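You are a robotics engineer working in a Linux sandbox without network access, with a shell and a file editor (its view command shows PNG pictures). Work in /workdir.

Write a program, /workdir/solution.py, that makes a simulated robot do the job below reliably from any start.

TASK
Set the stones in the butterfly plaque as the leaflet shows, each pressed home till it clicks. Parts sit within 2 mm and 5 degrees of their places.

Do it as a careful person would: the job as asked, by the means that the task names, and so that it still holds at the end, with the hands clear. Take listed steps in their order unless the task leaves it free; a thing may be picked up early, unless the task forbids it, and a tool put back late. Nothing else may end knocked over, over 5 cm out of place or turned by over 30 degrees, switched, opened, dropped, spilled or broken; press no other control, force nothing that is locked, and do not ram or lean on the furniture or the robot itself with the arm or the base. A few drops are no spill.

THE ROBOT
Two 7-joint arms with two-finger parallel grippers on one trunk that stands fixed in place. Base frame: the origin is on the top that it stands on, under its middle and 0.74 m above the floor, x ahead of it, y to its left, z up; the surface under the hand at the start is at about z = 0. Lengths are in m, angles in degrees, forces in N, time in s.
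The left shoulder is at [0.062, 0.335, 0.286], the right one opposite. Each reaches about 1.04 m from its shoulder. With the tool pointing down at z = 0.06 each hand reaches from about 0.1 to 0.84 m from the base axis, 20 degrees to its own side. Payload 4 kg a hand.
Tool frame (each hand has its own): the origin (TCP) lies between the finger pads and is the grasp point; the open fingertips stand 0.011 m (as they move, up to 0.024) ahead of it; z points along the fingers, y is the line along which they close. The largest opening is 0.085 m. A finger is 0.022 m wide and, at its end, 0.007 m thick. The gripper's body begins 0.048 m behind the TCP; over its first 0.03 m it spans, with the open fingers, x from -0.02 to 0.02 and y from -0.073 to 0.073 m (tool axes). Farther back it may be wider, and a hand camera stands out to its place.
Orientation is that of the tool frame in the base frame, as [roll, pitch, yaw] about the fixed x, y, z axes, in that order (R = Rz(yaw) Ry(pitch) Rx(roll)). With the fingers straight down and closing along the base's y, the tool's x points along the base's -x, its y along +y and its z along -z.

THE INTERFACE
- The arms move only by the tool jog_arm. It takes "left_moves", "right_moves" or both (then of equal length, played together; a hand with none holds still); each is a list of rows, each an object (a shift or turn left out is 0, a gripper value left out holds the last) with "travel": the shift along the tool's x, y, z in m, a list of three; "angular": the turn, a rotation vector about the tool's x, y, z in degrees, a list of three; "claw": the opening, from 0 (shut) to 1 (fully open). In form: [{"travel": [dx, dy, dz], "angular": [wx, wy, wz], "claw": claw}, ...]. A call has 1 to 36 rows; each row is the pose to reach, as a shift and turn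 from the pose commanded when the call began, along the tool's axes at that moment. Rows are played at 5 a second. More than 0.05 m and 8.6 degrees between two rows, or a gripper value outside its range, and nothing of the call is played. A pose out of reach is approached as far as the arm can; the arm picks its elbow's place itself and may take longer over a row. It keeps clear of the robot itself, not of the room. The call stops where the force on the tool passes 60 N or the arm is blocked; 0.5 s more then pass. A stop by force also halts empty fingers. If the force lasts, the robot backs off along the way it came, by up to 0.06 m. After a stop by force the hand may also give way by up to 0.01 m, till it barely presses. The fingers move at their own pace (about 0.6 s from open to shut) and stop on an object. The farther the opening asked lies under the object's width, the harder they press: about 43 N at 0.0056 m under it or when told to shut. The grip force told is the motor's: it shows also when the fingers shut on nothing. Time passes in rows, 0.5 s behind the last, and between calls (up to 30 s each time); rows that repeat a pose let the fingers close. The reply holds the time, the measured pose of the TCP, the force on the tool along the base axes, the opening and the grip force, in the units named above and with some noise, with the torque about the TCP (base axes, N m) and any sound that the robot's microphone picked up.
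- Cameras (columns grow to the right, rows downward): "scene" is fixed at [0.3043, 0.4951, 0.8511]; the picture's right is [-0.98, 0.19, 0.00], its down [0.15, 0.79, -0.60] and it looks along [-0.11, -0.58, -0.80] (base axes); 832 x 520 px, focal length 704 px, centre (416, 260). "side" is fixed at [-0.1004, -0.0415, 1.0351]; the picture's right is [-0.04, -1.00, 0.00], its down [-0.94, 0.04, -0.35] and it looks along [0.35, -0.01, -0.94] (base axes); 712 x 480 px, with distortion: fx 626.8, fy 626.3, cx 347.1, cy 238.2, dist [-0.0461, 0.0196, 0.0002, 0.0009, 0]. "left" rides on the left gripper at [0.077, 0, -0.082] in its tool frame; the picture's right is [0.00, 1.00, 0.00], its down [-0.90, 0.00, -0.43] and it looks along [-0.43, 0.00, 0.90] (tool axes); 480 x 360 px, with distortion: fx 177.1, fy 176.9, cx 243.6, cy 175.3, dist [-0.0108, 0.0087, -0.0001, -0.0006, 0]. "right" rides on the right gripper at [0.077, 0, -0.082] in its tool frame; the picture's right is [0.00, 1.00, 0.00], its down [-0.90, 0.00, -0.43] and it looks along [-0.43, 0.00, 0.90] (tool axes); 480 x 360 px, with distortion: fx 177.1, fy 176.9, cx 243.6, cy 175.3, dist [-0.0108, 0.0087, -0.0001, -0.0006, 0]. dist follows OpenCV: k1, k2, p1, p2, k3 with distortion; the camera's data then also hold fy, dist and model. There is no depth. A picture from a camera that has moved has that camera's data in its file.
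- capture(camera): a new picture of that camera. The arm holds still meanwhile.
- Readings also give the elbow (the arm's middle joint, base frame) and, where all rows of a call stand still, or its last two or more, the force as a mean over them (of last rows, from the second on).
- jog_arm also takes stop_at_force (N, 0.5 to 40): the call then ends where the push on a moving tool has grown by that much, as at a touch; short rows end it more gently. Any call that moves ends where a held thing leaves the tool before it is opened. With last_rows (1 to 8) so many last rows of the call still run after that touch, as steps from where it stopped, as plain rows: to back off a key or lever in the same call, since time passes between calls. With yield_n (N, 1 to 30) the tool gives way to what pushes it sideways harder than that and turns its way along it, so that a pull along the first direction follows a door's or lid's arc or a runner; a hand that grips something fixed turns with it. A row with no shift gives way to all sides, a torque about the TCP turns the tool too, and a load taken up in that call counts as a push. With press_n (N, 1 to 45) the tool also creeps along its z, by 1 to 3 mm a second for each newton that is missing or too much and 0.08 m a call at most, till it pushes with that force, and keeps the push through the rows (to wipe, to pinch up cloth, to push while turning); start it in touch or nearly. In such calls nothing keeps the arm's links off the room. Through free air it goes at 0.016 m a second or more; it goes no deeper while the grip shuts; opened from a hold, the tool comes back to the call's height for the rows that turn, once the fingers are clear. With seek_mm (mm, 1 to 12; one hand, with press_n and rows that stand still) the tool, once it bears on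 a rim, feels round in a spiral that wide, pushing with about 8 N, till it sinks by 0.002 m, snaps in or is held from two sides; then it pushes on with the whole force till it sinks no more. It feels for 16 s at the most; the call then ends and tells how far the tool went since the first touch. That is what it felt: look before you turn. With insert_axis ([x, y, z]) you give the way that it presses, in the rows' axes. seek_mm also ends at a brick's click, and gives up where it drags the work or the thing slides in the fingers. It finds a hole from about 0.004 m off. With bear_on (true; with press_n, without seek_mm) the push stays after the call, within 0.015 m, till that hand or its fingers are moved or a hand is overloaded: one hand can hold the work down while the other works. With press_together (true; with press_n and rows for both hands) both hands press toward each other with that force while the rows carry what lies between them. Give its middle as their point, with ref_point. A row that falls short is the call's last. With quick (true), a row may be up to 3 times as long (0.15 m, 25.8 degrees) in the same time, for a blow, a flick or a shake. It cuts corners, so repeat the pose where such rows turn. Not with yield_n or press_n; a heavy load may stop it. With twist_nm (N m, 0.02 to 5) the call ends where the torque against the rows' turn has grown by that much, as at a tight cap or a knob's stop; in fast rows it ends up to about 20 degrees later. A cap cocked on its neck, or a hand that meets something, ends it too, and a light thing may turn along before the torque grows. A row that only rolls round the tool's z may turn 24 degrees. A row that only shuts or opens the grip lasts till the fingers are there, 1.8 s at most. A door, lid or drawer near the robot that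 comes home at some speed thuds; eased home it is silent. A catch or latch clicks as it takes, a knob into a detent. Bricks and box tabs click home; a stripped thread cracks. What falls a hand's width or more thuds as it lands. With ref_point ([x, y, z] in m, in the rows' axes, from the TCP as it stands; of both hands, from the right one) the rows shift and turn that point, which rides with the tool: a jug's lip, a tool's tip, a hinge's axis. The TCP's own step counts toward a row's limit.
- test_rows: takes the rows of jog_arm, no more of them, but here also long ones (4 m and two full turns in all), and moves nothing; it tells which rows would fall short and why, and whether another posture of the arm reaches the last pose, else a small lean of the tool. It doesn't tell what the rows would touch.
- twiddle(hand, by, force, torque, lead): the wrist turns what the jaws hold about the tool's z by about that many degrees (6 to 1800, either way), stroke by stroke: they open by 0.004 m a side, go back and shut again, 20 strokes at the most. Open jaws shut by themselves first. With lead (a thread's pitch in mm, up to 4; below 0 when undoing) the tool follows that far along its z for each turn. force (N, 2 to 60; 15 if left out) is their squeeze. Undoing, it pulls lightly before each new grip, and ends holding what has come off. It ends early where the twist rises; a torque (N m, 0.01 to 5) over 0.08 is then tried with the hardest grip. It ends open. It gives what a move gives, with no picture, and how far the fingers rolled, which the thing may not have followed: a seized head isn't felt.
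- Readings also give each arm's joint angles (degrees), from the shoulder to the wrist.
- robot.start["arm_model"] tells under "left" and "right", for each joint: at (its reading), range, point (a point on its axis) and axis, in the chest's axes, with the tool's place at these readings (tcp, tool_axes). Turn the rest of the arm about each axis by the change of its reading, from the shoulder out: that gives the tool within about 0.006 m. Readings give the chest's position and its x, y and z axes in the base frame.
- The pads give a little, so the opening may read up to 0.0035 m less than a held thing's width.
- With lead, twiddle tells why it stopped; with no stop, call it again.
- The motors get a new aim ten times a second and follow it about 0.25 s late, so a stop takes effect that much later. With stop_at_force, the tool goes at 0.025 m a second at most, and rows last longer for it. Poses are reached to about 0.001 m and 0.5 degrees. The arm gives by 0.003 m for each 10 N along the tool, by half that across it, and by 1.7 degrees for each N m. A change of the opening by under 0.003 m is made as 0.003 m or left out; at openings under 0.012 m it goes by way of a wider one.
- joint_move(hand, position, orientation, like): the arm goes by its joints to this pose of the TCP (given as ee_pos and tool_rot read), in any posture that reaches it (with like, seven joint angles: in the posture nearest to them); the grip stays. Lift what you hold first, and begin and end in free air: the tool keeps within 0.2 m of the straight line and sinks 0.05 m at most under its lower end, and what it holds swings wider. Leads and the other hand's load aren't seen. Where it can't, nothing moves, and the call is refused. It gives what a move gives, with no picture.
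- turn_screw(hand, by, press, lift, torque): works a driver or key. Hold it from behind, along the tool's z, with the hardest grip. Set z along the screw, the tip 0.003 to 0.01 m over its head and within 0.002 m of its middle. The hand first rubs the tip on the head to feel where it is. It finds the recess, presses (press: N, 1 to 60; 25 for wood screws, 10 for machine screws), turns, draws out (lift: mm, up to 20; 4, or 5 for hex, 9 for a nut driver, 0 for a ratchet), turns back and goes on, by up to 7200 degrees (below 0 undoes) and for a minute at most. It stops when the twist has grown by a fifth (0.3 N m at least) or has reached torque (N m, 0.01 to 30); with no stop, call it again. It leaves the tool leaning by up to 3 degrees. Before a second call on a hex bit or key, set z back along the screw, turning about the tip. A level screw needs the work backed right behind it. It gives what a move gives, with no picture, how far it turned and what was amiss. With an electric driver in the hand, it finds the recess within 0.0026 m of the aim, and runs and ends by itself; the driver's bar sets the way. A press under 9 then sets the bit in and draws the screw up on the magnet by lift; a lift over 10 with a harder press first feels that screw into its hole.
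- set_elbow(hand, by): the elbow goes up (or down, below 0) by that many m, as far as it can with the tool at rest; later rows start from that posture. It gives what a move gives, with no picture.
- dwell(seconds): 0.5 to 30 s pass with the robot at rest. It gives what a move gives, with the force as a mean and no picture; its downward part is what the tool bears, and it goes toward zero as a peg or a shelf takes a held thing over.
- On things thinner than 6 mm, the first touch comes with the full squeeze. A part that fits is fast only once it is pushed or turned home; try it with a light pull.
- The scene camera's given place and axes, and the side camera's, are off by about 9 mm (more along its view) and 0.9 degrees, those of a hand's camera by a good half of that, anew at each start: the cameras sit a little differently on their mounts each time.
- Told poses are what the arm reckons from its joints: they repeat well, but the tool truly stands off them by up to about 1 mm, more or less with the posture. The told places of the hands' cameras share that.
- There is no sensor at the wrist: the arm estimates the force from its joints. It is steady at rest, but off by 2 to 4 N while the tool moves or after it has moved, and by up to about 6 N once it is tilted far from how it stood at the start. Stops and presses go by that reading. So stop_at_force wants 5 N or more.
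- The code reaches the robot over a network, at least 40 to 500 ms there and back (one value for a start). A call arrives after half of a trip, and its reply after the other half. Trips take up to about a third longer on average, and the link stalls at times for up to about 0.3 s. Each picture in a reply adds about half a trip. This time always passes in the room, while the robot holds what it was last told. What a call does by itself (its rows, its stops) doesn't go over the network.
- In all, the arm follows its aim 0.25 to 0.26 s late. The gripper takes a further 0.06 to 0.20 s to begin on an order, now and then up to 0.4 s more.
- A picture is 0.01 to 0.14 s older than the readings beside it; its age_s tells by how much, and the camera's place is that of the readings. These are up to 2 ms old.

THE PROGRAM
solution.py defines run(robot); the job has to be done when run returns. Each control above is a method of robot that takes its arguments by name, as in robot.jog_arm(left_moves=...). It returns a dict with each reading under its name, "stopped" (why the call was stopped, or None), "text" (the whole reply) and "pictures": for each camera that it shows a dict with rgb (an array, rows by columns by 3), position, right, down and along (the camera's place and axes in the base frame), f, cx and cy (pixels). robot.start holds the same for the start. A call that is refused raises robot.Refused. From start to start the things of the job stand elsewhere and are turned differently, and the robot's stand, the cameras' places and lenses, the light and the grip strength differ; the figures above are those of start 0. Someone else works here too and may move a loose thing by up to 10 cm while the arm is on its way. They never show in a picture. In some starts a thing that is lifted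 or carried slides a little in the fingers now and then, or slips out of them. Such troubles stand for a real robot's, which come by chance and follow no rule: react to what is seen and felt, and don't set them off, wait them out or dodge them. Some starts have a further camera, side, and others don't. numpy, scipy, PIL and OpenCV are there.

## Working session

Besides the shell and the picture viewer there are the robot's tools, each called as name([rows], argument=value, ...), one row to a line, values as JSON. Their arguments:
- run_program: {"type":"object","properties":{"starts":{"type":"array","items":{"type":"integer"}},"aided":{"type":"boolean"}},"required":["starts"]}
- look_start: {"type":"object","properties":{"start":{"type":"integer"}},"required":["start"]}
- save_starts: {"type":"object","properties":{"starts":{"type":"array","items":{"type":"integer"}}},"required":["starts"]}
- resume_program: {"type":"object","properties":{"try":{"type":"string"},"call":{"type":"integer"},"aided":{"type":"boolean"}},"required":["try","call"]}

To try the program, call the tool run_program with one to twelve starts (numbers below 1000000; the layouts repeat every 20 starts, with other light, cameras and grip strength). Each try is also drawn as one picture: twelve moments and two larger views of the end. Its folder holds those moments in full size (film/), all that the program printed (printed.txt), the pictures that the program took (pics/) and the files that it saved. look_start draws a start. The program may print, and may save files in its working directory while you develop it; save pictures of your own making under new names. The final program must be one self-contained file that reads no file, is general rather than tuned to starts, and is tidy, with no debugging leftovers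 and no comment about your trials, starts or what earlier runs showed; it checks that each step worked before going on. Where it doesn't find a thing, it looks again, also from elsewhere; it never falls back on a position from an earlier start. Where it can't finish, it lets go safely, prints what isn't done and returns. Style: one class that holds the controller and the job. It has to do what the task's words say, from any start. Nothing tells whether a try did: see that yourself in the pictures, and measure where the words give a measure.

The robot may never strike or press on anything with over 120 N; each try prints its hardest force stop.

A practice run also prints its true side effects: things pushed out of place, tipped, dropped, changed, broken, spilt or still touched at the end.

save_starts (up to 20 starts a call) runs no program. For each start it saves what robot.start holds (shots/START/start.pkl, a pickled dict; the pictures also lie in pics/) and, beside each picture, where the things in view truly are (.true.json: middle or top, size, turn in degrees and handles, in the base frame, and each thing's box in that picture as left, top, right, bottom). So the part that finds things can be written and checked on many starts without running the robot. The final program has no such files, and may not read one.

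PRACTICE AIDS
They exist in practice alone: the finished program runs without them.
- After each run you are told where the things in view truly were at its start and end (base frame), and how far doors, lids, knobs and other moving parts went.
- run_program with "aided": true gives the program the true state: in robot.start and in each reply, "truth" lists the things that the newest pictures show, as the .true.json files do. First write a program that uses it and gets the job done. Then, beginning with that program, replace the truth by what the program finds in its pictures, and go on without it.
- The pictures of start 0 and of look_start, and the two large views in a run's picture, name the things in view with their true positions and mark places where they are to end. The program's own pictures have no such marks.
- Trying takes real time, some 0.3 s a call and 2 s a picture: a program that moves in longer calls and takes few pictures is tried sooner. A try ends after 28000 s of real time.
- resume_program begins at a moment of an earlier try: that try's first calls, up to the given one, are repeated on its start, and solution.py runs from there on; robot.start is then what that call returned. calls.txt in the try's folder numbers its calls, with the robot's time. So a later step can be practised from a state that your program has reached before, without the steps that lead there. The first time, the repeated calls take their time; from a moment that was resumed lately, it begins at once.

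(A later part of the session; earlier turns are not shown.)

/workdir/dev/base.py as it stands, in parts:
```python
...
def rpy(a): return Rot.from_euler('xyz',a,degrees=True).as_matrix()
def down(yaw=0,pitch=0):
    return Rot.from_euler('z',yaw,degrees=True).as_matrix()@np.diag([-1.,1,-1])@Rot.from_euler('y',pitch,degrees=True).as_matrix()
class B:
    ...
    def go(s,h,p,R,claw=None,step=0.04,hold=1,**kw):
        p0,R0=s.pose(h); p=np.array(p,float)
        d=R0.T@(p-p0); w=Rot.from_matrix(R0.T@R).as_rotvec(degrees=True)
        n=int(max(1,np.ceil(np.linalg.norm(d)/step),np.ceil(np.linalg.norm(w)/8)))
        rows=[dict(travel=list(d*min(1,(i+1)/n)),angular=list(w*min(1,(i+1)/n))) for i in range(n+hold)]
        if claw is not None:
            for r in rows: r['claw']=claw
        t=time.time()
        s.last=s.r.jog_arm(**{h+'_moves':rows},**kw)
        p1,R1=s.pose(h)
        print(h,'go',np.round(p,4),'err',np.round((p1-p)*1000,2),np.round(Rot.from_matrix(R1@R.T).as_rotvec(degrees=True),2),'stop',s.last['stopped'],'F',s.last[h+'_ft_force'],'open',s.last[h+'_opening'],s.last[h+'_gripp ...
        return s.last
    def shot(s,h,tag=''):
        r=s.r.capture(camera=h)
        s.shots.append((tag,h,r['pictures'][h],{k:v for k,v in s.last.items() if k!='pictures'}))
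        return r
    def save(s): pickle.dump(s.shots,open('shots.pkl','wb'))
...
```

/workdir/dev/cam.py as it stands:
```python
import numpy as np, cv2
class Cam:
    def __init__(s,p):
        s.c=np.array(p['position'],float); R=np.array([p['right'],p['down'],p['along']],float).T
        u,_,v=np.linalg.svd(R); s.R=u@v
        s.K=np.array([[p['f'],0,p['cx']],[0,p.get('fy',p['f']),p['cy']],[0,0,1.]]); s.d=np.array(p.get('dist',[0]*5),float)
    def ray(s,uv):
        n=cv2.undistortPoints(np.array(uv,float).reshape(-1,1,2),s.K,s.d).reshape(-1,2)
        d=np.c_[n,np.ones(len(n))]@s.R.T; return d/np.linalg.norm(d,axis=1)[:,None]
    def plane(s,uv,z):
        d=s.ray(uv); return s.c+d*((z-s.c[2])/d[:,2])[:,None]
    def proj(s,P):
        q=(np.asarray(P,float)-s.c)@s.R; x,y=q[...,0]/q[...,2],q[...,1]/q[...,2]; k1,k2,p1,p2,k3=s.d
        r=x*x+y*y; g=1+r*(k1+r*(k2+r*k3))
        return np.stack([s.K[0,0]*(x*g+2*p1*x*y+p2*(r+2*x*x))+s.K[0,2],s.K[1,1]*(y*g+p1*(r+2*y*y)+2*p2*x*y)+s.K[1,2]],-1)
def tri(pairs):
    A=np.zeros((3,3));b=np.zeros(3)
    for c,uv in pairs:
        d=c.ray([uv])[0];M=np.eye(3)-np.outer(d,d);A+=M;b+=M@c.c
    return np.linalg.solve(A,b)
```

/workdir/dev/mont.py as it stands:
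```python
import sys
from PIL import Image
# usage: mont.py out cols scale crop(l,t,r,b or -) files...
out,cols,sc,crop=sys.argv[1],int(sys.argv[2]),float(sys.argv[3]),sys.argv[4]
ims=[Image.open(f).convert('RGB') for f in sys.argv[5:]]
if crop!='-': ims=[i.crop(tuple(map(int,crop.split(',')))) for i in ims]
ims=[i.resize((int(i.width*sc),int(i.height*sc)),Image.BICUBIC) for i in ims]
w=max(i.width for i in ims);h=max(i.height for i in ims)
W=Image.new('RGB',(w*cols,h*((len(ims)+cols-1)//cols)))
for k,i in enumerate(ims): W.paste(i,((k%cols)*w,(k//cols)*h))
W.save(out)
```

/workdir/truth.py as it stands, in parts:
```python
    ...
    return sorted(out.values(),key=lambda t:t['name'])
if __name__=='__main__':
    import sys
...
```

View /workdir/pics/a.png

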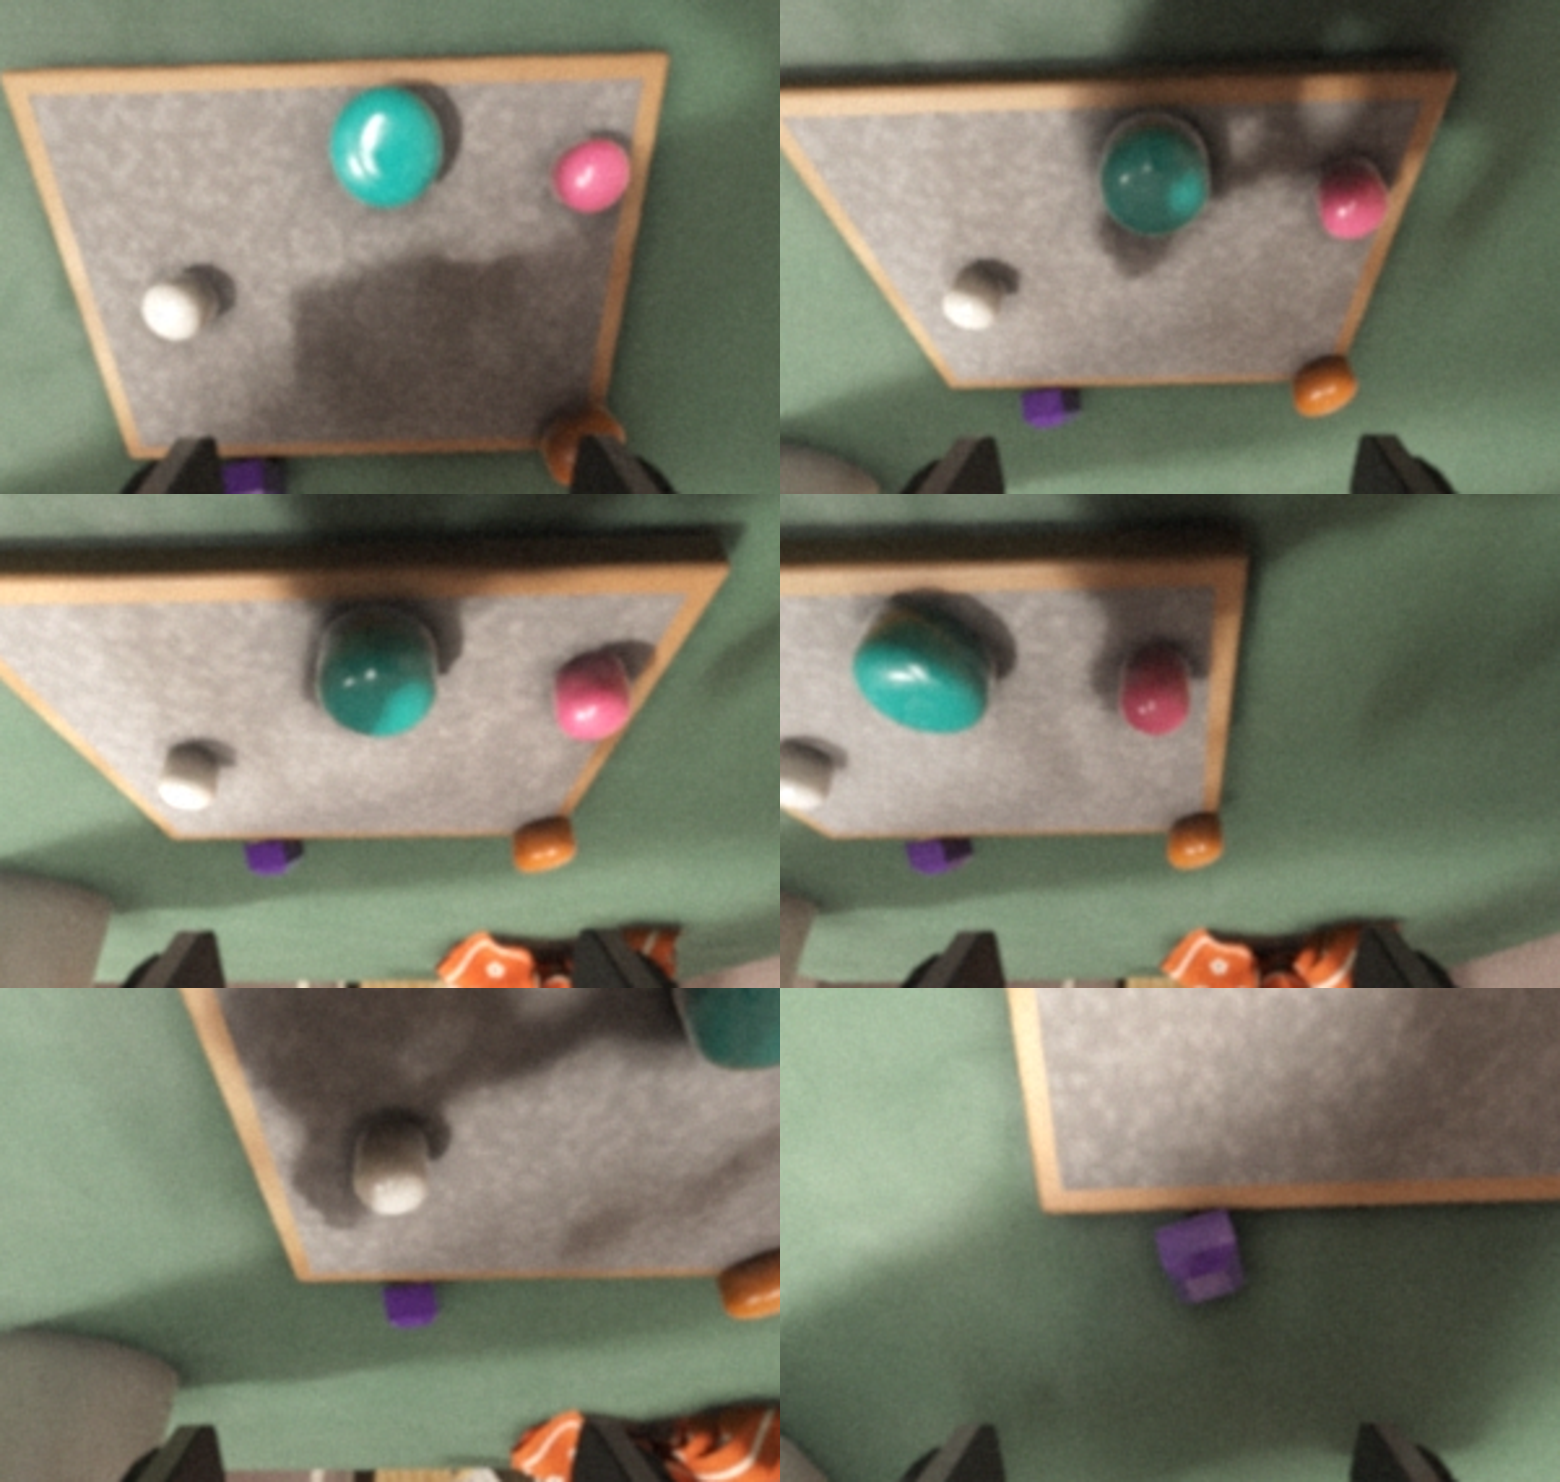

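```bash
cd /workdir
python3 - <<'E'
import sys,pickle; sys.path.insert(0,'dev')
from cam import *
S=pickle.load(open('runs/004_start0/shots.pkl','rb'))
p=S[2][2]; c=Cam(p)
u,v=np.meshgrid(np.arange(1440),np.arange(1200))
P=np.stack([0.23+(600-v)/6000,-0.07+(720-u)/6000,np.full(u.shape,0.0265)],-1)
uv=c.proj(P).astype(np.float32)
im=cv2.remap(p['rgb'],uv[...,0],uv[...,1],cv2.INTER_CUBIC)
for k in range(0,1440,120): im[::6,k]=(0,0,255)
for k in range(0,1200,120): im[k,::6]=(0,0,255)
cv2.imwrite('pics/a.png',im[...,::-1])
E
```

```text
(no output)
```

View /workdir/pics/a.png

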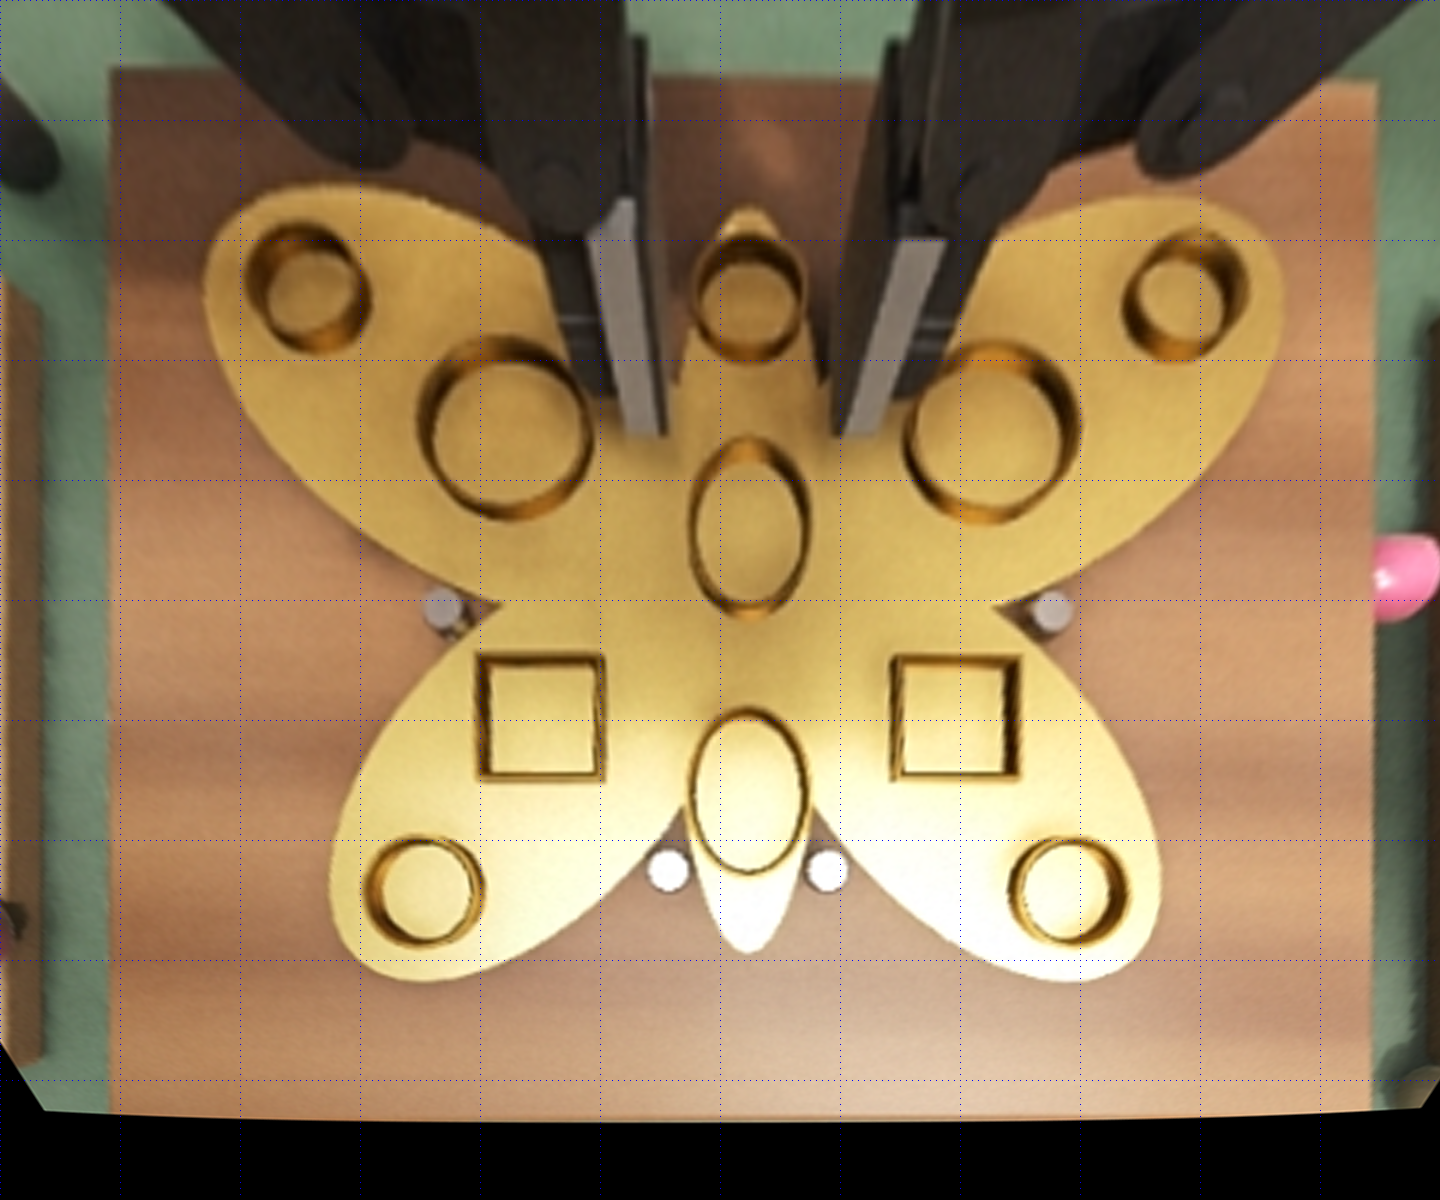

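```bash
cd /workdir; cat > dev/fitplaque.py <<'E'
import sys,pickle; sys.path.insert(0,'dev')
from cam import *
from base import rpy,Rot
from scipy.optimize import least_squares
from scipy.ndimage import map_coordinates, gaussian_filter, gaussian_filter1d
np.set_printoptions(suppress=True,linewidth=150)
S=pickle.load(open('runs/005_start11/shots.pkl','rb'))
V=[s for s in S if s[0]=='pl']
st=pickle.load(open('shots/11/start.pkl','rb'))
c0=Cam(st['pictures']['left']); p0=np.array(st['left_ee_pos']); R0=rpy(st['left_tool_rot'])
mt=R0.T@(c0.c-p0); mR=R0.T@c0.R
print('nominal',mt,Rot.from_matrix(mR).as_euler('xyz',degrees=True))
for v in V[:6]:
    c=Cam(v[2]); Rt=c.R@mR.T; print(((c.c-Rt@mt)-v[3]['left_ee_pos']).round(4)*1000, Rot.from_matrix(Rt@rpy(v[3]['left_tool_rot']).T).as_rotvec(degrees=True).round(2))
# ellipses: cx,cy,a,b,ang(mm,deg)
E=np.array([[33,47,52,29,55],[-32,37,45,25,135],[0,0,66,13,0]],float)
def ell(e,t):
    a=np.radians(e[4]);R=np.array([[np.cos(a),-np.sin(a)],[np.sin(a),np.cos(a)]])
    p=np.c_[e[2]*np.cos(t),e[3]*np.sin(t)]@R.T+e[:2]; n=np.c_[e[3]*np.cos(t),e[2]*np.sin(t)]@R.T
    return p,n/np.linalg.norm(n,axis=1)[:,None]
def inside(e,p,m):
    a=np.radians(e[4]);R=np.array([[np.cos(a),-np.sin(a)],[np.sin(a),np.cos(a)]])
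    q=(p-e[:2])@R; return (q[:,0]/(e[2]+m))**2+(q[:,1]/(e[3]+m))**2<1
def full(E): return [E[0],E[0]*[1,-1,1,1,-1],E[1],E[1]*[1,-1,1,1,-1],E[2]]
t=np.linspace(0,2*np.pi,120,endpoint=False)
def outline(E,keep=None):
    F=full(E);P=[];N=[];K=[]
    for i,e in enumerate(F):
        p,n=ell(e,t);P.append(p);N.append(n)
        k=np.ones(len(p),bool)
        for j,f in enumerate(F):
            if j!=i:k&=~inside(f,p,5)
        if i==4: k&=(p[:,0]<-54)
        K.append(k)
    if keep is None: keep=np.concatenate(K)
    return np.concatenate(P)[keep],np.concatenate(N)[keep],keep
def cam(v,x,dv):
    c=Cam(v[2]); Rt=c.R@mR.T; pt=c.c-Rt@mt
    c.c=pt+Rt@(mt+x[:3]*1e-3)+dv[:3]*1e-3; c.R=Rot.from_rotvec(dv[3:]*1e-2).as_matrix()@Rt@Rot.from_rotvec(x[3:6]*1e-2).as_matrix()@mR
    return c
def world(P,x,z):
    a=x[8]*1e-2;R=np.array([[np.cos(a),-np.sin(a)],[np.sin(a),np.cos(a)]])
    return np.c_[(P@R.T+x[6:8])*1e-3+[0.28,0.03],np.full(len(P),(z+x[9])*1e-3)]
ZP=26.5
bl=np.concatenate([np.c_[np.linspace(-85,85,20),np.full(20,s*115)] for s in(1,-1)]+[np.c_[np.full(20,s*95),np.linspace(-105,105,20)] for s in(1,-1)])
bn=np.repeat([[0,1],[0,-1],[1,0],[-1,0]],20,0)
def measure(img,uv,n,rad):
    s=np.arange(-rad-2,rad+2.01,0.25); q=uv[:,None]+n[:,None]*s[None,:,None]
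    pr=map_coordinates(img,[q[...,1],q[...,0]],order=1,mode='nearest')
    g=-gaussian_filter1d(pr,3,axis=1,order=1)*4
    g[:,:8]=0;g[:,-8:]=0
    k=g.argmax(1); i=np.arange(len(k)); k=k.clip(1,len(s)-2)
    a,b,c=g[i,k-1],g[i,k],g[i,k+1]; off=s[k]+0.25*0.5*(a-c)/np.minimum(a-2*b+c,-1e-9)
    ok=(b>4)&(abs(off)<rad-0.3)&(uv[:,0]>8)&(uv[:,0]<472)&(uv[:,1]>8)&(uv[:,1]<200)
    return uv+n*off[:,None],ok
if __name__=='__main__':
    x=np.zeros(11); D=np.zeros((len(V),6))
    for it,rad in enumerate([12,8,6,4,3,3,2,2]):
        P,N,keep=outline(E); obs=[]
        for v,d in zip(V,D):
            c=cam(v,x,d); im=v[2]['rgb'].astype(float)
            uv=c.proj(world(P,x,ZP)); tn=c.proj(world(P+N@[[0,1],[-1,0]]*.1,x,ZP))-uv; n=tn@[[0,1],[-1,0]]; n/=np.linalg.norm(n,axis=1)[:,None]
            n*=np.sign(((c.proj(world(P+N*.1,x,ZP))-uv)*n).sum(1))[:,None]
            m,ok=measure(im[...,1],uv,n,rad); obs.append((m,n,ok))
        def res(z):
            x=z[:11];Ez=z[11:26].reshape(3,5);D=z[26:].reshape(-1,6); r=[]
            P,_,_=outline(Ez,keep); W=world(P,x,ZP)
            for v,d,(m,n,ok) in zip(V,D,obs):
                r.append((((cam(v,x,d).proj(W)-m)*n).sum(1)+x[10])[ok]/0.5)
            free=it>=2
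            r+= [x[:6]/5,[x[9]/0.5,x[10]/.3],(D/[.4,.4,.4,.1,.1,.1]).ravel()*(1 if it>3 else 10),((Ez-E)*(0.05 if free else 0.5)).ravel(),[Ez[2,1]*100,Ez[2,4]*100,Ez[2,0]*.5,x[6]*5,x[7]*5]]
            return np.concatenate(r)
        o=least_squares(res,np.r_[x,E.ravel(),D.ravel()],loss='soft_l1',max_nfev=6)
        x=o.x[:11];E=o.x[11:26].reshape(3,5);D=o.x[26:].reshape(-1,6)
        print(it,x.round(2),np.median(abs(o.fun))*.5,len(o.fun))
    print(E.round(2));print(D.round(2))
    P,_,_=outline(E); print(P.min(0),P.max(0))
    pickle.dump((x,E,D),open('dev/plq.pkl','wb'))
E
time python3 dev/fitplaque.py
```

```text
nominal [ 0.07725694  0.001      -0.08203496] [-25.46312882  -0.06925906  90.02768913]
[-0.4 -0.2  0.1] [-0.04 -0.06  0.01]
[ 0.2  0.6 -0. ] [ 0.01 -0.01 -0.05]
[-0.1  1.6 -0.2] [-0.1   0.02 -0.1 ]
[-0.8  1.9 -0.2] [-0.1  -0.05 -0.08]
[-1.7  0.7 -0.2] [-0.14 -0.1  -0.03]
[-1.7  1.2  0. ] [-0.12 -0.05 -0.06]
0 [-1.6   0.19  0.56 -0.53 -1.23 -0.23 -0.1   0.77  0.15  0.5   0.16] 1.1665847538742837 3350
1 [-2.73  0.06  1.43 -0.71 -1.01 -0.07 -0.05  0.49  0.1   1.    0.1 ] 0.35178216474805163 3292
2 [-3.69 -0.19  1.86 -0.88 -0.44  0.08 -0.13  0.37 -0.06  1.01  0.19] 0.19417293522475668 3348
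3 [-4.12 -0.2   2.06 -0.91 -0.22  0.12 -0.05  0.34 -0.12  1.1   0.17] 0.14749162081927747 3424
4 [-4.99 -0.07  6.78 -0.81  0.16  0.1   0.    0.41 -0.09 -3.34  0.01] 0.1238548097472151 3419
5 [-4.99 -0.07  6.78 -0.81  0.16  0.1   0.    0.41 -0.09 -3.34  0.01] 0.12141509745627467 3386
6 [-4.99 -0.07  6.78 -0.81  0.16  0.1   0.    0.41 -0.09 -3.34  0.01] 0.12131044490323412 3385
7 [-4.99 -0.07  6.78 -0.81  0.16  0.1   0.    0.41 -0.09 -3.34  0.01] 0.12131044490323412 3385
[[ 32.51  50.17  51.75  29.    54.84]
 [-31.91  38.13  45.81  25.11 137.86]
 [ -0.13  -0.    64.61  14.77  -0.05]]
[[ 0.05  0.12  0.01  0.03  0.02  0.  ]
 [ 0.07 -0.19  0.2   0.13  0.08  0.04]
 [ 0.09 -0.11 -0.01 -0.    0.01  0.08]
 [-0.07  0.07 -0.1   0.08 -0.   -0.06]
 [ 0.22  0.1   0.1   0.01  0.02 -0.05]
 [ 0.2   0.11 -0.15  0.1  -0.03 -0.05]
 [-0.04  0.23 -0.18  0.04 -0.01 -0.01]
 [-0.31  0.09 -0.16  0.14 -0.03  0.01]
 [ 0.01  0.09 -0.04  0.03 -0.01  0.03]
 [-0.07 -0.23  0.02  0.19  0.03  0.11]
 [ 0.18 -0.1  -0.04  0.01  0.25 -0.02]
 [-0.28 -0.2   0.42  0.11  0.   -0.03]
 [-0.02 -0.19  0.27  0.07  0.03  0.05]
 [ 0.22 -0.32  0.2   0.04  0.06  0.04]
 [-0.24  0.34 -0.12  0.53 -0.16 -0.08]
 [ 0.21 -0.19 -0.04  0.19  0.14 -0.03]
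 [-0.02 -0.22 -0.04  0.11 -0.01  0.02]
 [ 0.14  1.32 -0.38  0.05  0.09 -0.05]]
[-69.82846102 -95.64990614] [70.58785071 95.64990614]
real	0m5.391s
user	0m7.142s
sys	0m0.192s
```

```bash
cd /workdir; python3 - <<'E'
import sys,pickle; sys.path.insert(0,'dev')
from cam import *
from base import rpy,Rot
np.set_printoptions(suppress=True,linewidth=150)
for f in('runs/005_start11','runs/004_start0'):
    S=pickle.load(open(f+'/shots.pkl','rb'))
    for v in S[::2]:
        if v[1]!='left': continue
        c=Cam(v[2]); p=np.array(v[3]['left_ee_pos']);R=rpy(v[3]['left_tool_rot'])
        print(v[3]['left_tool_rot'],(R.T@(c.c-p)*1000).round(1),Rot.from_matrix(R.T@c.R).as_euler('xyz',degrees=True).round(2),v[2]['age_s'])
for s in range(0,20,3):
    st=pickle.load(open(f'shots/{s}/start.pkl','rb'))
    for h in('left','right'):
        c=Cam(st['pictures'][h]); p=np.array(st[h+'_ee_pos']);R=rpy(st[h+'_tool_rot'])
        print(s,h,(R.T@(c.c-p)*1000).round(1),Rot.from_matrix(R.T@c.R).as_euler('xyz',degrees=True).round(2),c.K[0,0],c.K[:2,2],c.d)
E
```

```text
[180.0, 0.0, 180.0] [ 77.7   0.8 -82.1] [-25.52  -0.1   90.02] 0.048
[179.8, -0.1, -59.8] [ 75.7   0.3 -82. ] [-25.39  -0.    90.13] 0.041
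[180.0, 0.0, 59.8] [ 77.1  -1.  -81.7] [-25.54   0.09  90.06] 0.041
[-179.8, -0.1, -60.1] [ 76.    0.1 -82.1] [-25.39   0.07  89.98] 0.042
[-179.9, 0.1, 180.0] [ 77.7   0.8 -81.8] [-25.54  -0.03  90.01] 0.028
[179.9, -0.1, -179.9] [ 77.7   0.9 -82.1] [-25.59  -0.09  90.04] 0.02
[-179.7, -0.5, -90.4] [ 76.2   0.5 -81.8] [-25.44   0.01  90.11] 0.03
[-179.8, -20.0, -90.1] [ 76.6   0.3 -82. ] [-25.45   0.07  90.05] 0.042
[-179.9, -0.3, 90.1] [ 78.   -0.9 -81.6] [-25.61   0.04  90.03] 0.043
[-179.9, -0.2, 90.0] [ 78.   -0.8 -81.8] [-25.64   0.05  90.06] 0.038
[-179.8, 39.9, 90.2] [ 77.4  -0.9 -82.3] [-25.55  -0.04  90.04] 0.028
[180.0, 39.9, 90.1] [ 77.5  -0.5 -82.4] [-25.61  -0.03  90.01] 0.033
[179.9, -0.1, 40.1] [ 76.9  -1.  -82.2] [-25.53   0.13  89.98] 0.02
[-180.0, 0.0, 180.0] [ 76.7  -0.9 -82.1] [-25.48   0.04  89.96] 0.091
[-179.9, 0.0, 180.0] [ 76.9  -0.8 -81.7] [-25.47   0.07  89.96] 0.082
[180.0, 0.0, 179.9] [ 76.7  -0.9 -81.9] [-25.51   0.03  89.94] 0.083
[180.0, 0.1, 180.0] [ 76.8  -0.5 -81.8] [-25.49  -0.03  90.01] 0.085
0 left [ 76.7  -0.9 -81.9] [-25.49   0.01  89.93] 177.1 [243.6 175.3] [-0.0108  0.0087 -0.0001 -0.0006  0.    ]
0 right [ 77.1   0.4 -81.3] [-25.42   0.03  89.96] 177.1 [243.6 175.3] [-0.0108  0.0087 -0.0001 -0.0006  0.    ]
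3 left [ 77.7   1.1 -82. ] [-25.47   0.01  90.05] 177.1 [243.6 175.3] [-0.0108  0.0087 -0.0001 -0.0006  0.    ]
3 right [ 76.3  -0.8 -81.8] [-25.41   0.02  90.02] 177.1 [243.6 175.3] [-0.0108  0.0087 -0.0001 -0.0006  0.    ]
6 left [ 76.7  -1.  -82.3] [-25.35   0.07  89.98] 177.1 [243.6 175.3] [-0.0108  0.0087 -0.0001 -0.0006  0.    ]
6 right [ 77.5   0.6 -81.6] [-25.38   0.06  90.01] 177.1 [243.6 175.3] [-0.0108  0.0087 -0.0001 -0.0006  0.    ]
9 left [ 76.1   0.1 -81.8] [-25.5    0.07  89.95] 177.1 [243.6 175.3] [-0.0108  0.0087 -0.0001 -0.0006  0.    ]
9 right [ 77.6  -0.4 -81.2] [-25.48   0.03  89.98] 177.1 [243.6 175.3] [-0.0108  0.0087 -0.0001 -0.0006  0.    ]
12 left [ 76.1  -0.5 -81.9] [-25.37  -0.    90.03] 177.1 [243.6 175.3] [-0.0108  0.0087 -0.0001 -0.0006  0.    ]
12 right [ 77.6   0.1 -81.7] [-25.37  -0.03  90.04] 177.1 [243.6 175.3] [-0.0108  0.0087 -0.0001 -0.0006  0.    ]
15 left [ 75.6   0.3 -82.1] [-25.37  -0.06  89.97] 177.1 [243.6 175.3] [-0.0108  0.0087 -0.0001 -0.0006  0.    ]
15 right [ 77.7  -0.5 -81.5] [-25.37  -0.07  90.04] 177.1 [243.6 175.3] [-0.0108  0.0087 -0.0001 -0.0006  0.    ]
18 left [ 77.   -1.2 -82.2] [-25.49  -0.05  89.97] 177.1 [243.6 175.3] [-0.0108  0.0087 -0.0001 -0.0006  0.    ]
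18 right [ 76.6   0.9 -81.7] [-25.43  -0.03  90.01] 177.1 [243.6 175.3] [-0.0108  0.0087 -0.0001 -0.0006  0.    ]
```

```bash
cd /workdir; python3 - <<'E'
s=open('dev/fitplaque.py').read()
s=s.replace("print('nominal'","mt=np.array([.077,0,-.082]);mR=Rot.from_euler('xyz',[-25.46,0,90],degrees=True).as_matrix()\nMODE=sys.argv[1] if len(sys.argv)>1 else 'c'\nprint('nominal'")
s=s.replace("    c=Cam(v[2]); Rt=c.R@mR.T; pt=c.c-Rt@mt\n","    c=Cam(v[2]); Rt=c.R@mR.T; pt=c.c-Rt@mt\n    if MODE=='r': pt=np.array(v[3]['left_ee_pos'])\n")
s=s.replace("x[9]/0.5","x[9]/5").replace("x[6]*5,x[7]*5","x[6]*.1,x[7]*.1").replace("Ez[2,0]*.5","Ez[2,0]*50")
s=s.replace("for v in V[:6]:","for v in V[:0]:")
s=s.replace("E=np.array([[33,47,52,29,55],[-32,37,45,25,135],[0,0,66,13,0]],float)","E=np.array([[32.5,50,52,29,55],[-32,38,46,25,138],[0,0,65,14,0]],float)")
s=s.replace("Ez[2,0]*50","(Ez[0,0]-32)*50")
open('dev/fitplaque.py','w').write(s)
E
python3 dev/fitplaque.py c | tail -23;python3 dev/fitplaque.py r | tail -23
```

```text
7 [-4.33 -0.06  1.74 -0.82  0.01  0.11  0.71  0.49 -0.11  1.03  0.01] 0.1288305987091703 3390
[[ 31.88  50.45  51.93  29.14  54.87]
 [-32.86  38.29  46.06  25.23 137.84]
 [ -0.48  -0.    65.4   14.83   0.  ]]
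[[ 0.12  0.13  0.1   0.05  0.03 -0.  ]
 [ 0.02 -0.16  0.25  0.18  0.04  0.03]
 [ 0.04 -0.06  0.02  0.03  0.02  0.07]
 [-0.12  0.16 -0.05  0.1   0.01 -0.06]
 [ 0.14  0.11  0.15  0.02  0.01 -0.04]
 [ 0.11  0.16 -0.09  0.11 -0.03 -0.06]
 [-0.06  0.28 -0.13  0.08 -0.   -0.02]
 [-0.31  0.09 -0.11  0.21 -0.06  0.01]
 [ 0.09  0.11  0.05  0.04 -0.    0.02]
 [ 0.15 -0.33 -0.27  0.43 -0.05  0.17]
 [ 0.64  0.16 -0.14  0.02  0.35 -0.03]
 [ 0.03 -0.32  0.24  0.12 -0.   -0.04]
 [-0.09  0.31  0.12  0.06  0.02  0.04]
 [ 0.1  -0.08  0.04  0.03  0.05  0.04]
 [-0.32 -0.06 -0.21 -0.01 -0.14 -0.05]
 [-0.46 -0.15 -0.16  0.22 -0.   -0.04]
 [-0.13 -0.73 -0.15  0.23 -0.    0.02]
 [ 0.01 -0.81  0.12  0.13  0.09 -0.05]]
[-70.97252939 -96.1039913 ] [70.10755218 96.1039913 ]
7 [-5.38 -0.11  7.2  -0.8   0.22  0.02  1.21 -0.19 -0.01 -3.56 -0.05] 0.12101285282954681 3451
[[ 31.98  50.11  51.76  29.03  54.87]
 [-32.48  38.2   45.69  25.13 137.84]
 [ -6.12  -0.    59.11  14.23   0.  ]]
[[-0.05  0.12  0.27  0.04  0.03 -0.  ]
 [ 0.07 -0.38  0.25  0.24  0.11  0.03]
 [ 0.15  0.07 -0.06  0.01  0.    0.09]
 [ 0.2   0.22 -0.14  0.18 -0.04 -0.08]
 [ 0.15  0.17 -0.01  0.03  0.01 -0.06]
 [-0.45 -0.15  0.02  0.08 -0.06 -0.05]
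 [ 0.09  0.19 -0.11  0.03 -0.02  0.  ]
 [-0.13 -0.16 -0.04  0.33 -0.06  0.02]
 [-0.02  0.18  0.    0.05  0.    0.02]
 [-0.17 -0.04 -0.07  0.34 -0.02  0.08]
 [-0.03  0.04  0.36  0.01  0.22 -0.04]
 [-0.25  0.2   0.37  0.16 -0.01 -0.02]
 [ 0.21 -0.35  0.26  0.07  0.02  0.05]
 [ 0.1  -0.14 -0.15  0.09  0.07  0.06]
 [-0.15  0.8  -0.49  0.03 -0.26 -0.02]
 [ 1.08 -0.1   0.09  0.23  0.41 -0.04]
 [-0.13  0.14 -0.04  0.23  0.    0.02]
 [ 0.19  1.47 -0.41 -0.04  0.09 -0.05]]
[-70.3156341  -95.62023683] [70.07344907 95.62023683]
```

```bash
cd /workdir; python3 - <<'E'
import sys; sys.path.insert(0,'dev')
from fitplaque import *
v=V[0]; sc=8
im=cv2.resize(np.clip(v[2]['rgb'][190:290,110:370]*1.6,0,255).astype(np.uint8),None,fx=6,fy=6,interpolation=cv2.INTER_CUBIC)
for x,col in (([-4.33,-0.06,1.74,-0.82,0.01,0.11],(255,0,0)),([-5.38,-0.11,7.2,-0.8,0.22,0.02],(0,255,255))):
    x=np.array(x); c=Cam(v[2]); c.c=mt+x[:3]*1e-3; c.R=Rot.from_rotvec(x[3:6]*1e-2).as_matrix()@mR
    for s in(1,-1):
        P=np.array([[.011,s*.04265,.011],[.011,s*.04265,-.0265],[-.011,s*.04265,-.0265],[-.011,s*.04265,.011]])
        uv=(c.proj(P)-[110,190]+0.5)*6-0.5
        cv2.polylines(im,[np.round(uv*16).astype(np.int32)],True,col,1,cv2.LINE_AA,4)
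cv2.imwrite('pics/a.png',im[...,::-1])
E
```

```text
nominal [ 0.077  0.    -0.082] [-25.46   0.    90.  ]
```

View /workdir/pics/a.png

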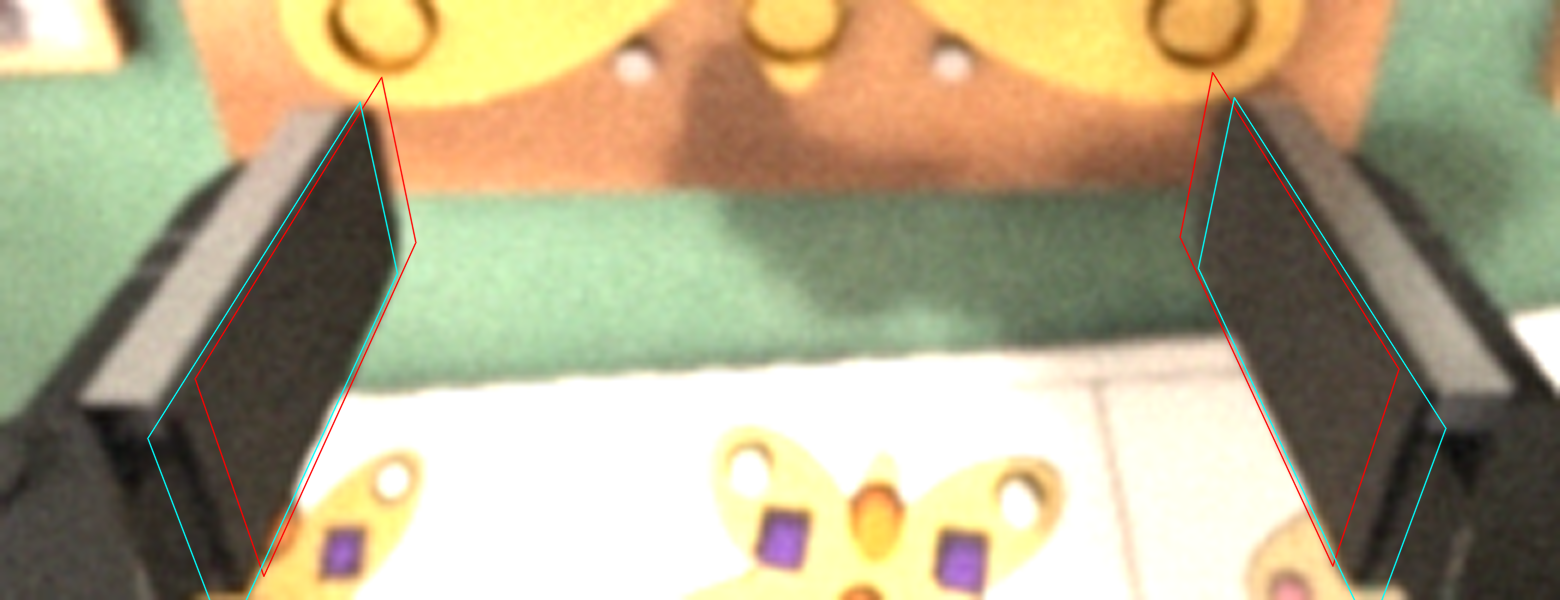

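```bash
cd /workdir; cat > dev/e3.py <<'E'
def run(robot):
    b=B(robot); h='left'
    b.go(h,[0.3,0.25,0.3],down(40))
    def touch(x,y,z,claw=0):
        b.go(h,[x,y,0.1],down(40),claw=claw); b.go(h,[x,y,z+0.034],down(40),hold=3)
        b.shot(h,'t')
        r=robot.dwell(seconds=0.5); print('rest',r[h+'_ee_pos'],r[h+'_ft_force'])
        rows=[dict(travel=[0,0,0.001*(i+1)]) for i in range(25)]
        b.last=robot.jog_arm(left_moves=rows,stop_at_force=5); print('touch',b.last[h+'_ee_pos'],b.last[h+'_ft_force'],b.last['stopped'])
        b.last=robot.dwell(seconds=0.5); print('rest',b.last[h+'_ee_pos'],b.last[h+'_ft_force'])
        b.shot(h,'t')
        for k in range(3):
            b.last=robot.jog_arm(left_moves=[dict(travel=[0,0,0.001])]*3); print('push',b.last[h+'_ee_pos'],b.last[h+'_ft_force'],b.last['stopped'])
        b.go(h,[x,y,0.1],down(40))
    touch(0.2,0.03-0.03,0.024)
    touch(0.28,-0.025,0.026)
    touch(0.39,0.12,0.0)
    b.go(h,[0.3,0.03,0.07],down(40))
    for k in range(3):
        b.last=robot.dwell(seconds=0.5); print('rest',b.last[h+'_ee_pos'],b.last[h+'_tool_rot'])
    for d in [0.0002]*6+[-0.0002]*8+[0.001,-0.001,0.003,-0.003]:
        b.last=robot.jog_arm(left_moves=[dict(travel=list(down(40).T@[d,0,0]))]*2); print(d,b.last[h+'_ee_pos'],b.last[h+'_tool_rot'])
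    b.save()
E
cat dev/base.py dev/e3.py > solution.py
```

```text
(no output)
```

run_program(starts=[11])

```text
start 11: the program ran to its end; ended at 71 s after 56 calls; force stops 0; side effects: none; picture: runs/006_start11/film.png
truly, at the start (base frame, m): black round stone middle [0.233, 0.297, 0.018], turned 89.0 degrees; orange oval stone middle [0.219, 0.214, 0.018], turned 23.0 degrees; orange oval stone middle [0.347, -0.217, 0.018], turned -37.0 degrees; teal round stone middle [0.279, 0.272, 0.018], turned -85.0 degrees; pink round stone middle [0.326, 0.209, 0.018], turned -63.0 degrees; purple square stone middle [0.343, 0.249, 0.018], turned 30.0 degrees; white round stone middle [0.284, 0.22, 0.018], turned -85.0 degrees; teal round stone middle [0.286, -0.131, 0.018], turned -177.0 degrees; pink round stone middle [0.335, -0.137, 0.018], turned -77.0 degrees; purple square stone middle [0.237, -0.241, 0.011], turned 17.0 degrees; white round stone middle [0.229, -0.17, 0.018], turned 23.0 degrees; butterfly plaque leaflet middle [0.543, 0.046, 0.133], turned -85.0 degrees; stone board middle [0.275, -0.169, 0.005], turned -89.0 degrees; stone board middle [0.281, 0.246, 0.005], turned -85.0 degrees; butterfly plaque middle [0.281, 0.03, 0.027], turned -90.0 degrees; setting block middle [0.28, 0.03, 0.015], turned -90.0 degrees
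truly, at the end (base frame, m): black round stone middle [0.233, 0.297, 0.018], turned 89.0 degrees; orange oval stone middle [0.219, 0.214, 0.018], turned 23.0 degrees; orange oval stone middle [0.347, -0.217, 0.018], turned -37.0 degrees; teal round stone middle [0.279, 0.272, 0.018], turned -85.0 degrees; pink round stone middle [0.326, 0.209, 0.018], turned -63.0 degrees; purple square stone middle [0.343, 0.249, 0.018], turned 30.0 degrees; white round stone middle [0.284, 0.22, 0.018], turned -85.0 degrees; teal round stone middle [0.286, -0.131, 0.018], turned -177.0 degrees; pink round stone middle [0.335, -0.137, 0.018], turned -77.0 degrees; purple square stone middle [0.237, -0.241, 0.011], turned 17.0 degrees; white round stone middle [0.229, -0.17, 0.018], turned 23.0 degrees; butterfly plaque middle [0.281, 0.03, 0.027], turned -90.0 degrees; setting block middle [0.28, 0.03, 0.015], turned -90.0 degrees; stone board middle [0.275, -0.169, 0.005], turned -89.0 degrees; stone board middle [0.281, 0.246, 0.005], turned -85.0 degrees; butterfly plaque leaflet middle [0.543, 0.046, 0.133], turned -85.0 degrees
as was asked; the commanded pose now lies on the row's line, as far along as the tool got
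rest [0.2799, -0.0256, 0.0525] [0.1, -1.2, 0.8]
push [0.2799, -0.0256, 0.0525] [-0.3, -0.9, 3.2] None
push [0.2799, -0.0256, 0.0525] [-0.8, -0.3, 5.3] None
push [0.2799, -0.0256, 0.0524] [-1.0, 0.1, 7.8] None
left go [ 0.28  -0.025  0.1  ] err [ 0.2  0.5 -3. ] [-0.1  -0.35 -0.  ] stop None F [-1.8, -0.6, 0.0] open 0.0 34.9 clock 31.7 pics []
left go [0.39 0.12 0.1 ] err [ 0.4 -0.6  0.1] [-0.06  0.08 -0.1 ] stop None F [-1.6, -0.4, 0.9] open 0.0 34.7 clock 33.6 pics []
left go [0.39  0.12  0.034] err [-0.2  0.8 -0.2] [ 0.01  0.14 -0.1 ] stop None F [-1.6, -2.7, 0.6] open 0.0 34.7 clock 35.2 pics []
rest [0.3899, 0.1208, 0.0338] [-1.4, -2.6, 0.7]
touch [0.3897, 0.1201, 0.0238] [-2.4, -1.2, 1.4] stopped in row 14 (left hand): the force on the tool changed by as much as was asked; the commanded pose now lies on the row's line, as far along as the tool got
rest [0.3898, 0.12, 0.0238] [-2.3, -1.2, 1.1]
push [0.3897, 0.12, 0.0238] [-2.9, -1.0, 3.7] None
push [0.3897, 0.12, 0.0238] [-3.5, -0.9, 6.1] None
push [0.3897, 0.12, 0.0238] [-4.0, -0.5, 8.4] None
left go [0.39 0.12 0.1 ] err [-0.6  0.3 -3.5] [ 0.08  0.06 -0.1 ] stop None F [-1.8, 0.1, -0.5] open 0.0 35.6 clock 46.5 pics []
left go [0.3  0.03 0.07] err [ 0.7 -0.3 -0.2] [ 0.08  0.06 -0.1 ] stop None F [-2.5, -0.2, 0.0] open 0.0 35.1 clock 48.1 pics []
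rest [0.3009, 0.0298, 0.07] [179.9, 0.0, -140.1]
rest [0.3009, 0.0299, 0.07] [179.9, 0.0, -140.1]
rest [0.3009, 0.0299, 0.07] [179.9, 0.0, -140.1]
0.0002 [0.3009, 0.0299, 0.07] [179.9, 0.0, -140.1]
0.0002 [0.3009, 0.0299, 0.07] [179.9, 0.0, -140.1]
0.0002 [0.3009, 0.0299, 0.07] [179.9, 0.0, -140.1]
0.0002 [0.3018, 0.0293, 0.0698] [179.9, 0.0, -140.1]
0.0002 [0.3018, 0.0292, 0.0698] [179.9, 0.0, -140.1]
0.0002 [0.3024, 0.0299, 0.07] [179.9, 0.0, -140.1]
-0.0002 [0.3024, 0.0299, 0.07] [179.9, 0.0, -140.1]
-0.0002 [0.3024, 0.0299, 0.07] [179.9, 0.0, -140.1]
-0.0002 [0.3017, 0.0292, 0.07] [179.9, 0.0, -140.1]
-0.0002 [0.3016, 0.0294, 0.0699] [179.9, 0.0, -140.1]
-0.0002 [0.3011, 0.0299, 0.0699] [179.9, 0.0, -140.1]
-0.0002 [0.301, 0.0299, 0.0698] [179.9, 0.0, -140.1]
-0.0002 [0.301, 0.0299, 0.0699] [179.9, 0.0, -140.1]
-0.0002 [0.3004, 0.0291, 0.0699] [179.9, 0.0, -140.1]
0.001 [0.3011, 0.03, 0.0695] [179.9, 0.0, -140.1]
-0.001 [0.3005, 0.0291, 0.0695] [179.9, 0.0, -140.1]
0.003 [0.3034, 0.0296, 0.0696] [179.9, 0.0, -140.1]
-0.003 [0.3005, 0.0291, 0.0705] [179.9, 0.0, -140.1]
```

```bash
cd /workdir; grep -v "left go" runs/006_start11/printed.txt | head -30
```

```text
rest [0.2006, 0.0001, 0.0582] [-1.6, -1.0, 1.3]
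touch [0.2006, -0.0005, 0.0479] [-1.1, -1.4, 0.9] stopped in row 14 (left hand): the force on the tool changed by as much as was asked; the commanded pose now lies on the row's line, as far along as the tool got
rest [0.2006, -0.0007, 0.0479] [-1.0, -1.4, 0.6]
push [0.2006, -0.0007, 0.0479] [-1.2, -0.7, 3.1] None
push [0.2006, -0.0006, 0.0478] [-1.5, -0.4, 5.7] None
push [0.2006, -0.0006, 0.0478] [-1.8, 0.3, 8.2] None
rest [0.2796, -0.0255, 0.0605] [-0.2, -1.2, 1.9]
touch [0.2799, -0.0255, 0.0525] [-0.1, -1.2, 1.2] stopped in row 12 (left hand): the force on the tool changed by as much as was asked; the commanded pose now lies on the row's line, as far along as the tool got
rest [0.2799, -0.0256, 0.0525] [0.1, -1.2, 0.8]
push [0.2799, -0.0256, 0.0525] [-0.3, -0.9, 3.2] None
push [0.2799, -0.0256, 0.0525] [-0.8, -0.3, 5.3] None
push [0.2799, -0.0256, 0.0524] [-1.0, 0.1, 7.8] None
rest [0.3899, 0.1208, 0.0338] [-1.4, -2.6, 0.7]
touch [0.3897, 0.1201, 0.0238] [-2.4, -1.2, 1.4] stopped in row 14 (left hand): the force on the tool changed by as much as was asked; the commanded pose now lies on the row's line, as far along as the tool got
rest [0.3898, 0.12, 0.0238] [-2.3, -1.2, 1.1]
push [0.3897, 0.12, 0.0238] [-2.9, -1.0, 3.7] None
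push [0.3897, 0.12, 0.0238] [-3.5, -0.9, 6.1] None
push [0.3897, 0.12, 0.0238] [-4.0, -0.5, 8.4] None
rest [0.3009, 0.0298, 0.07] [179.9, 0.0, -140.1]
rest [0.3009, 0.0299, 0.07] [179.9, 0.0, -140.1]
rest [0.3009, 0.0299, 0.07] [179.9, 0.0, -140.1]
0.0002 [0.3009, 0.0299, 0.07] [179.9, 0.0, -140.1]
0.0002 [0.3009, 0.0299, 0.07] [179.9, 0.0, -140.1]
0.0002 [0.3009, 0.0299, 0.07] [179.9, 0.0, -140.1]
0.0002 [0.3018, 0.0293, 0.0698] [179.9, 0.0, -140.1]
0.0002 [0.3018, 0.0292, 0.0698] [179.9, 0.0, -140.1]
0.0002 [0.3024, 0.0299, 0.07] [179.9, 0.0, -140.1]
-0.0002 [0.3024, 0.0299, 0.07] [179.9, 0.0, -140.1]
-0.0002 [0.3024, 0.0299, 0.07] [179.9, 0.0, -140.1]
-0.0002 [0.3017, 0.0292, 0.07] [179.9, 0.0, -140.1]
```

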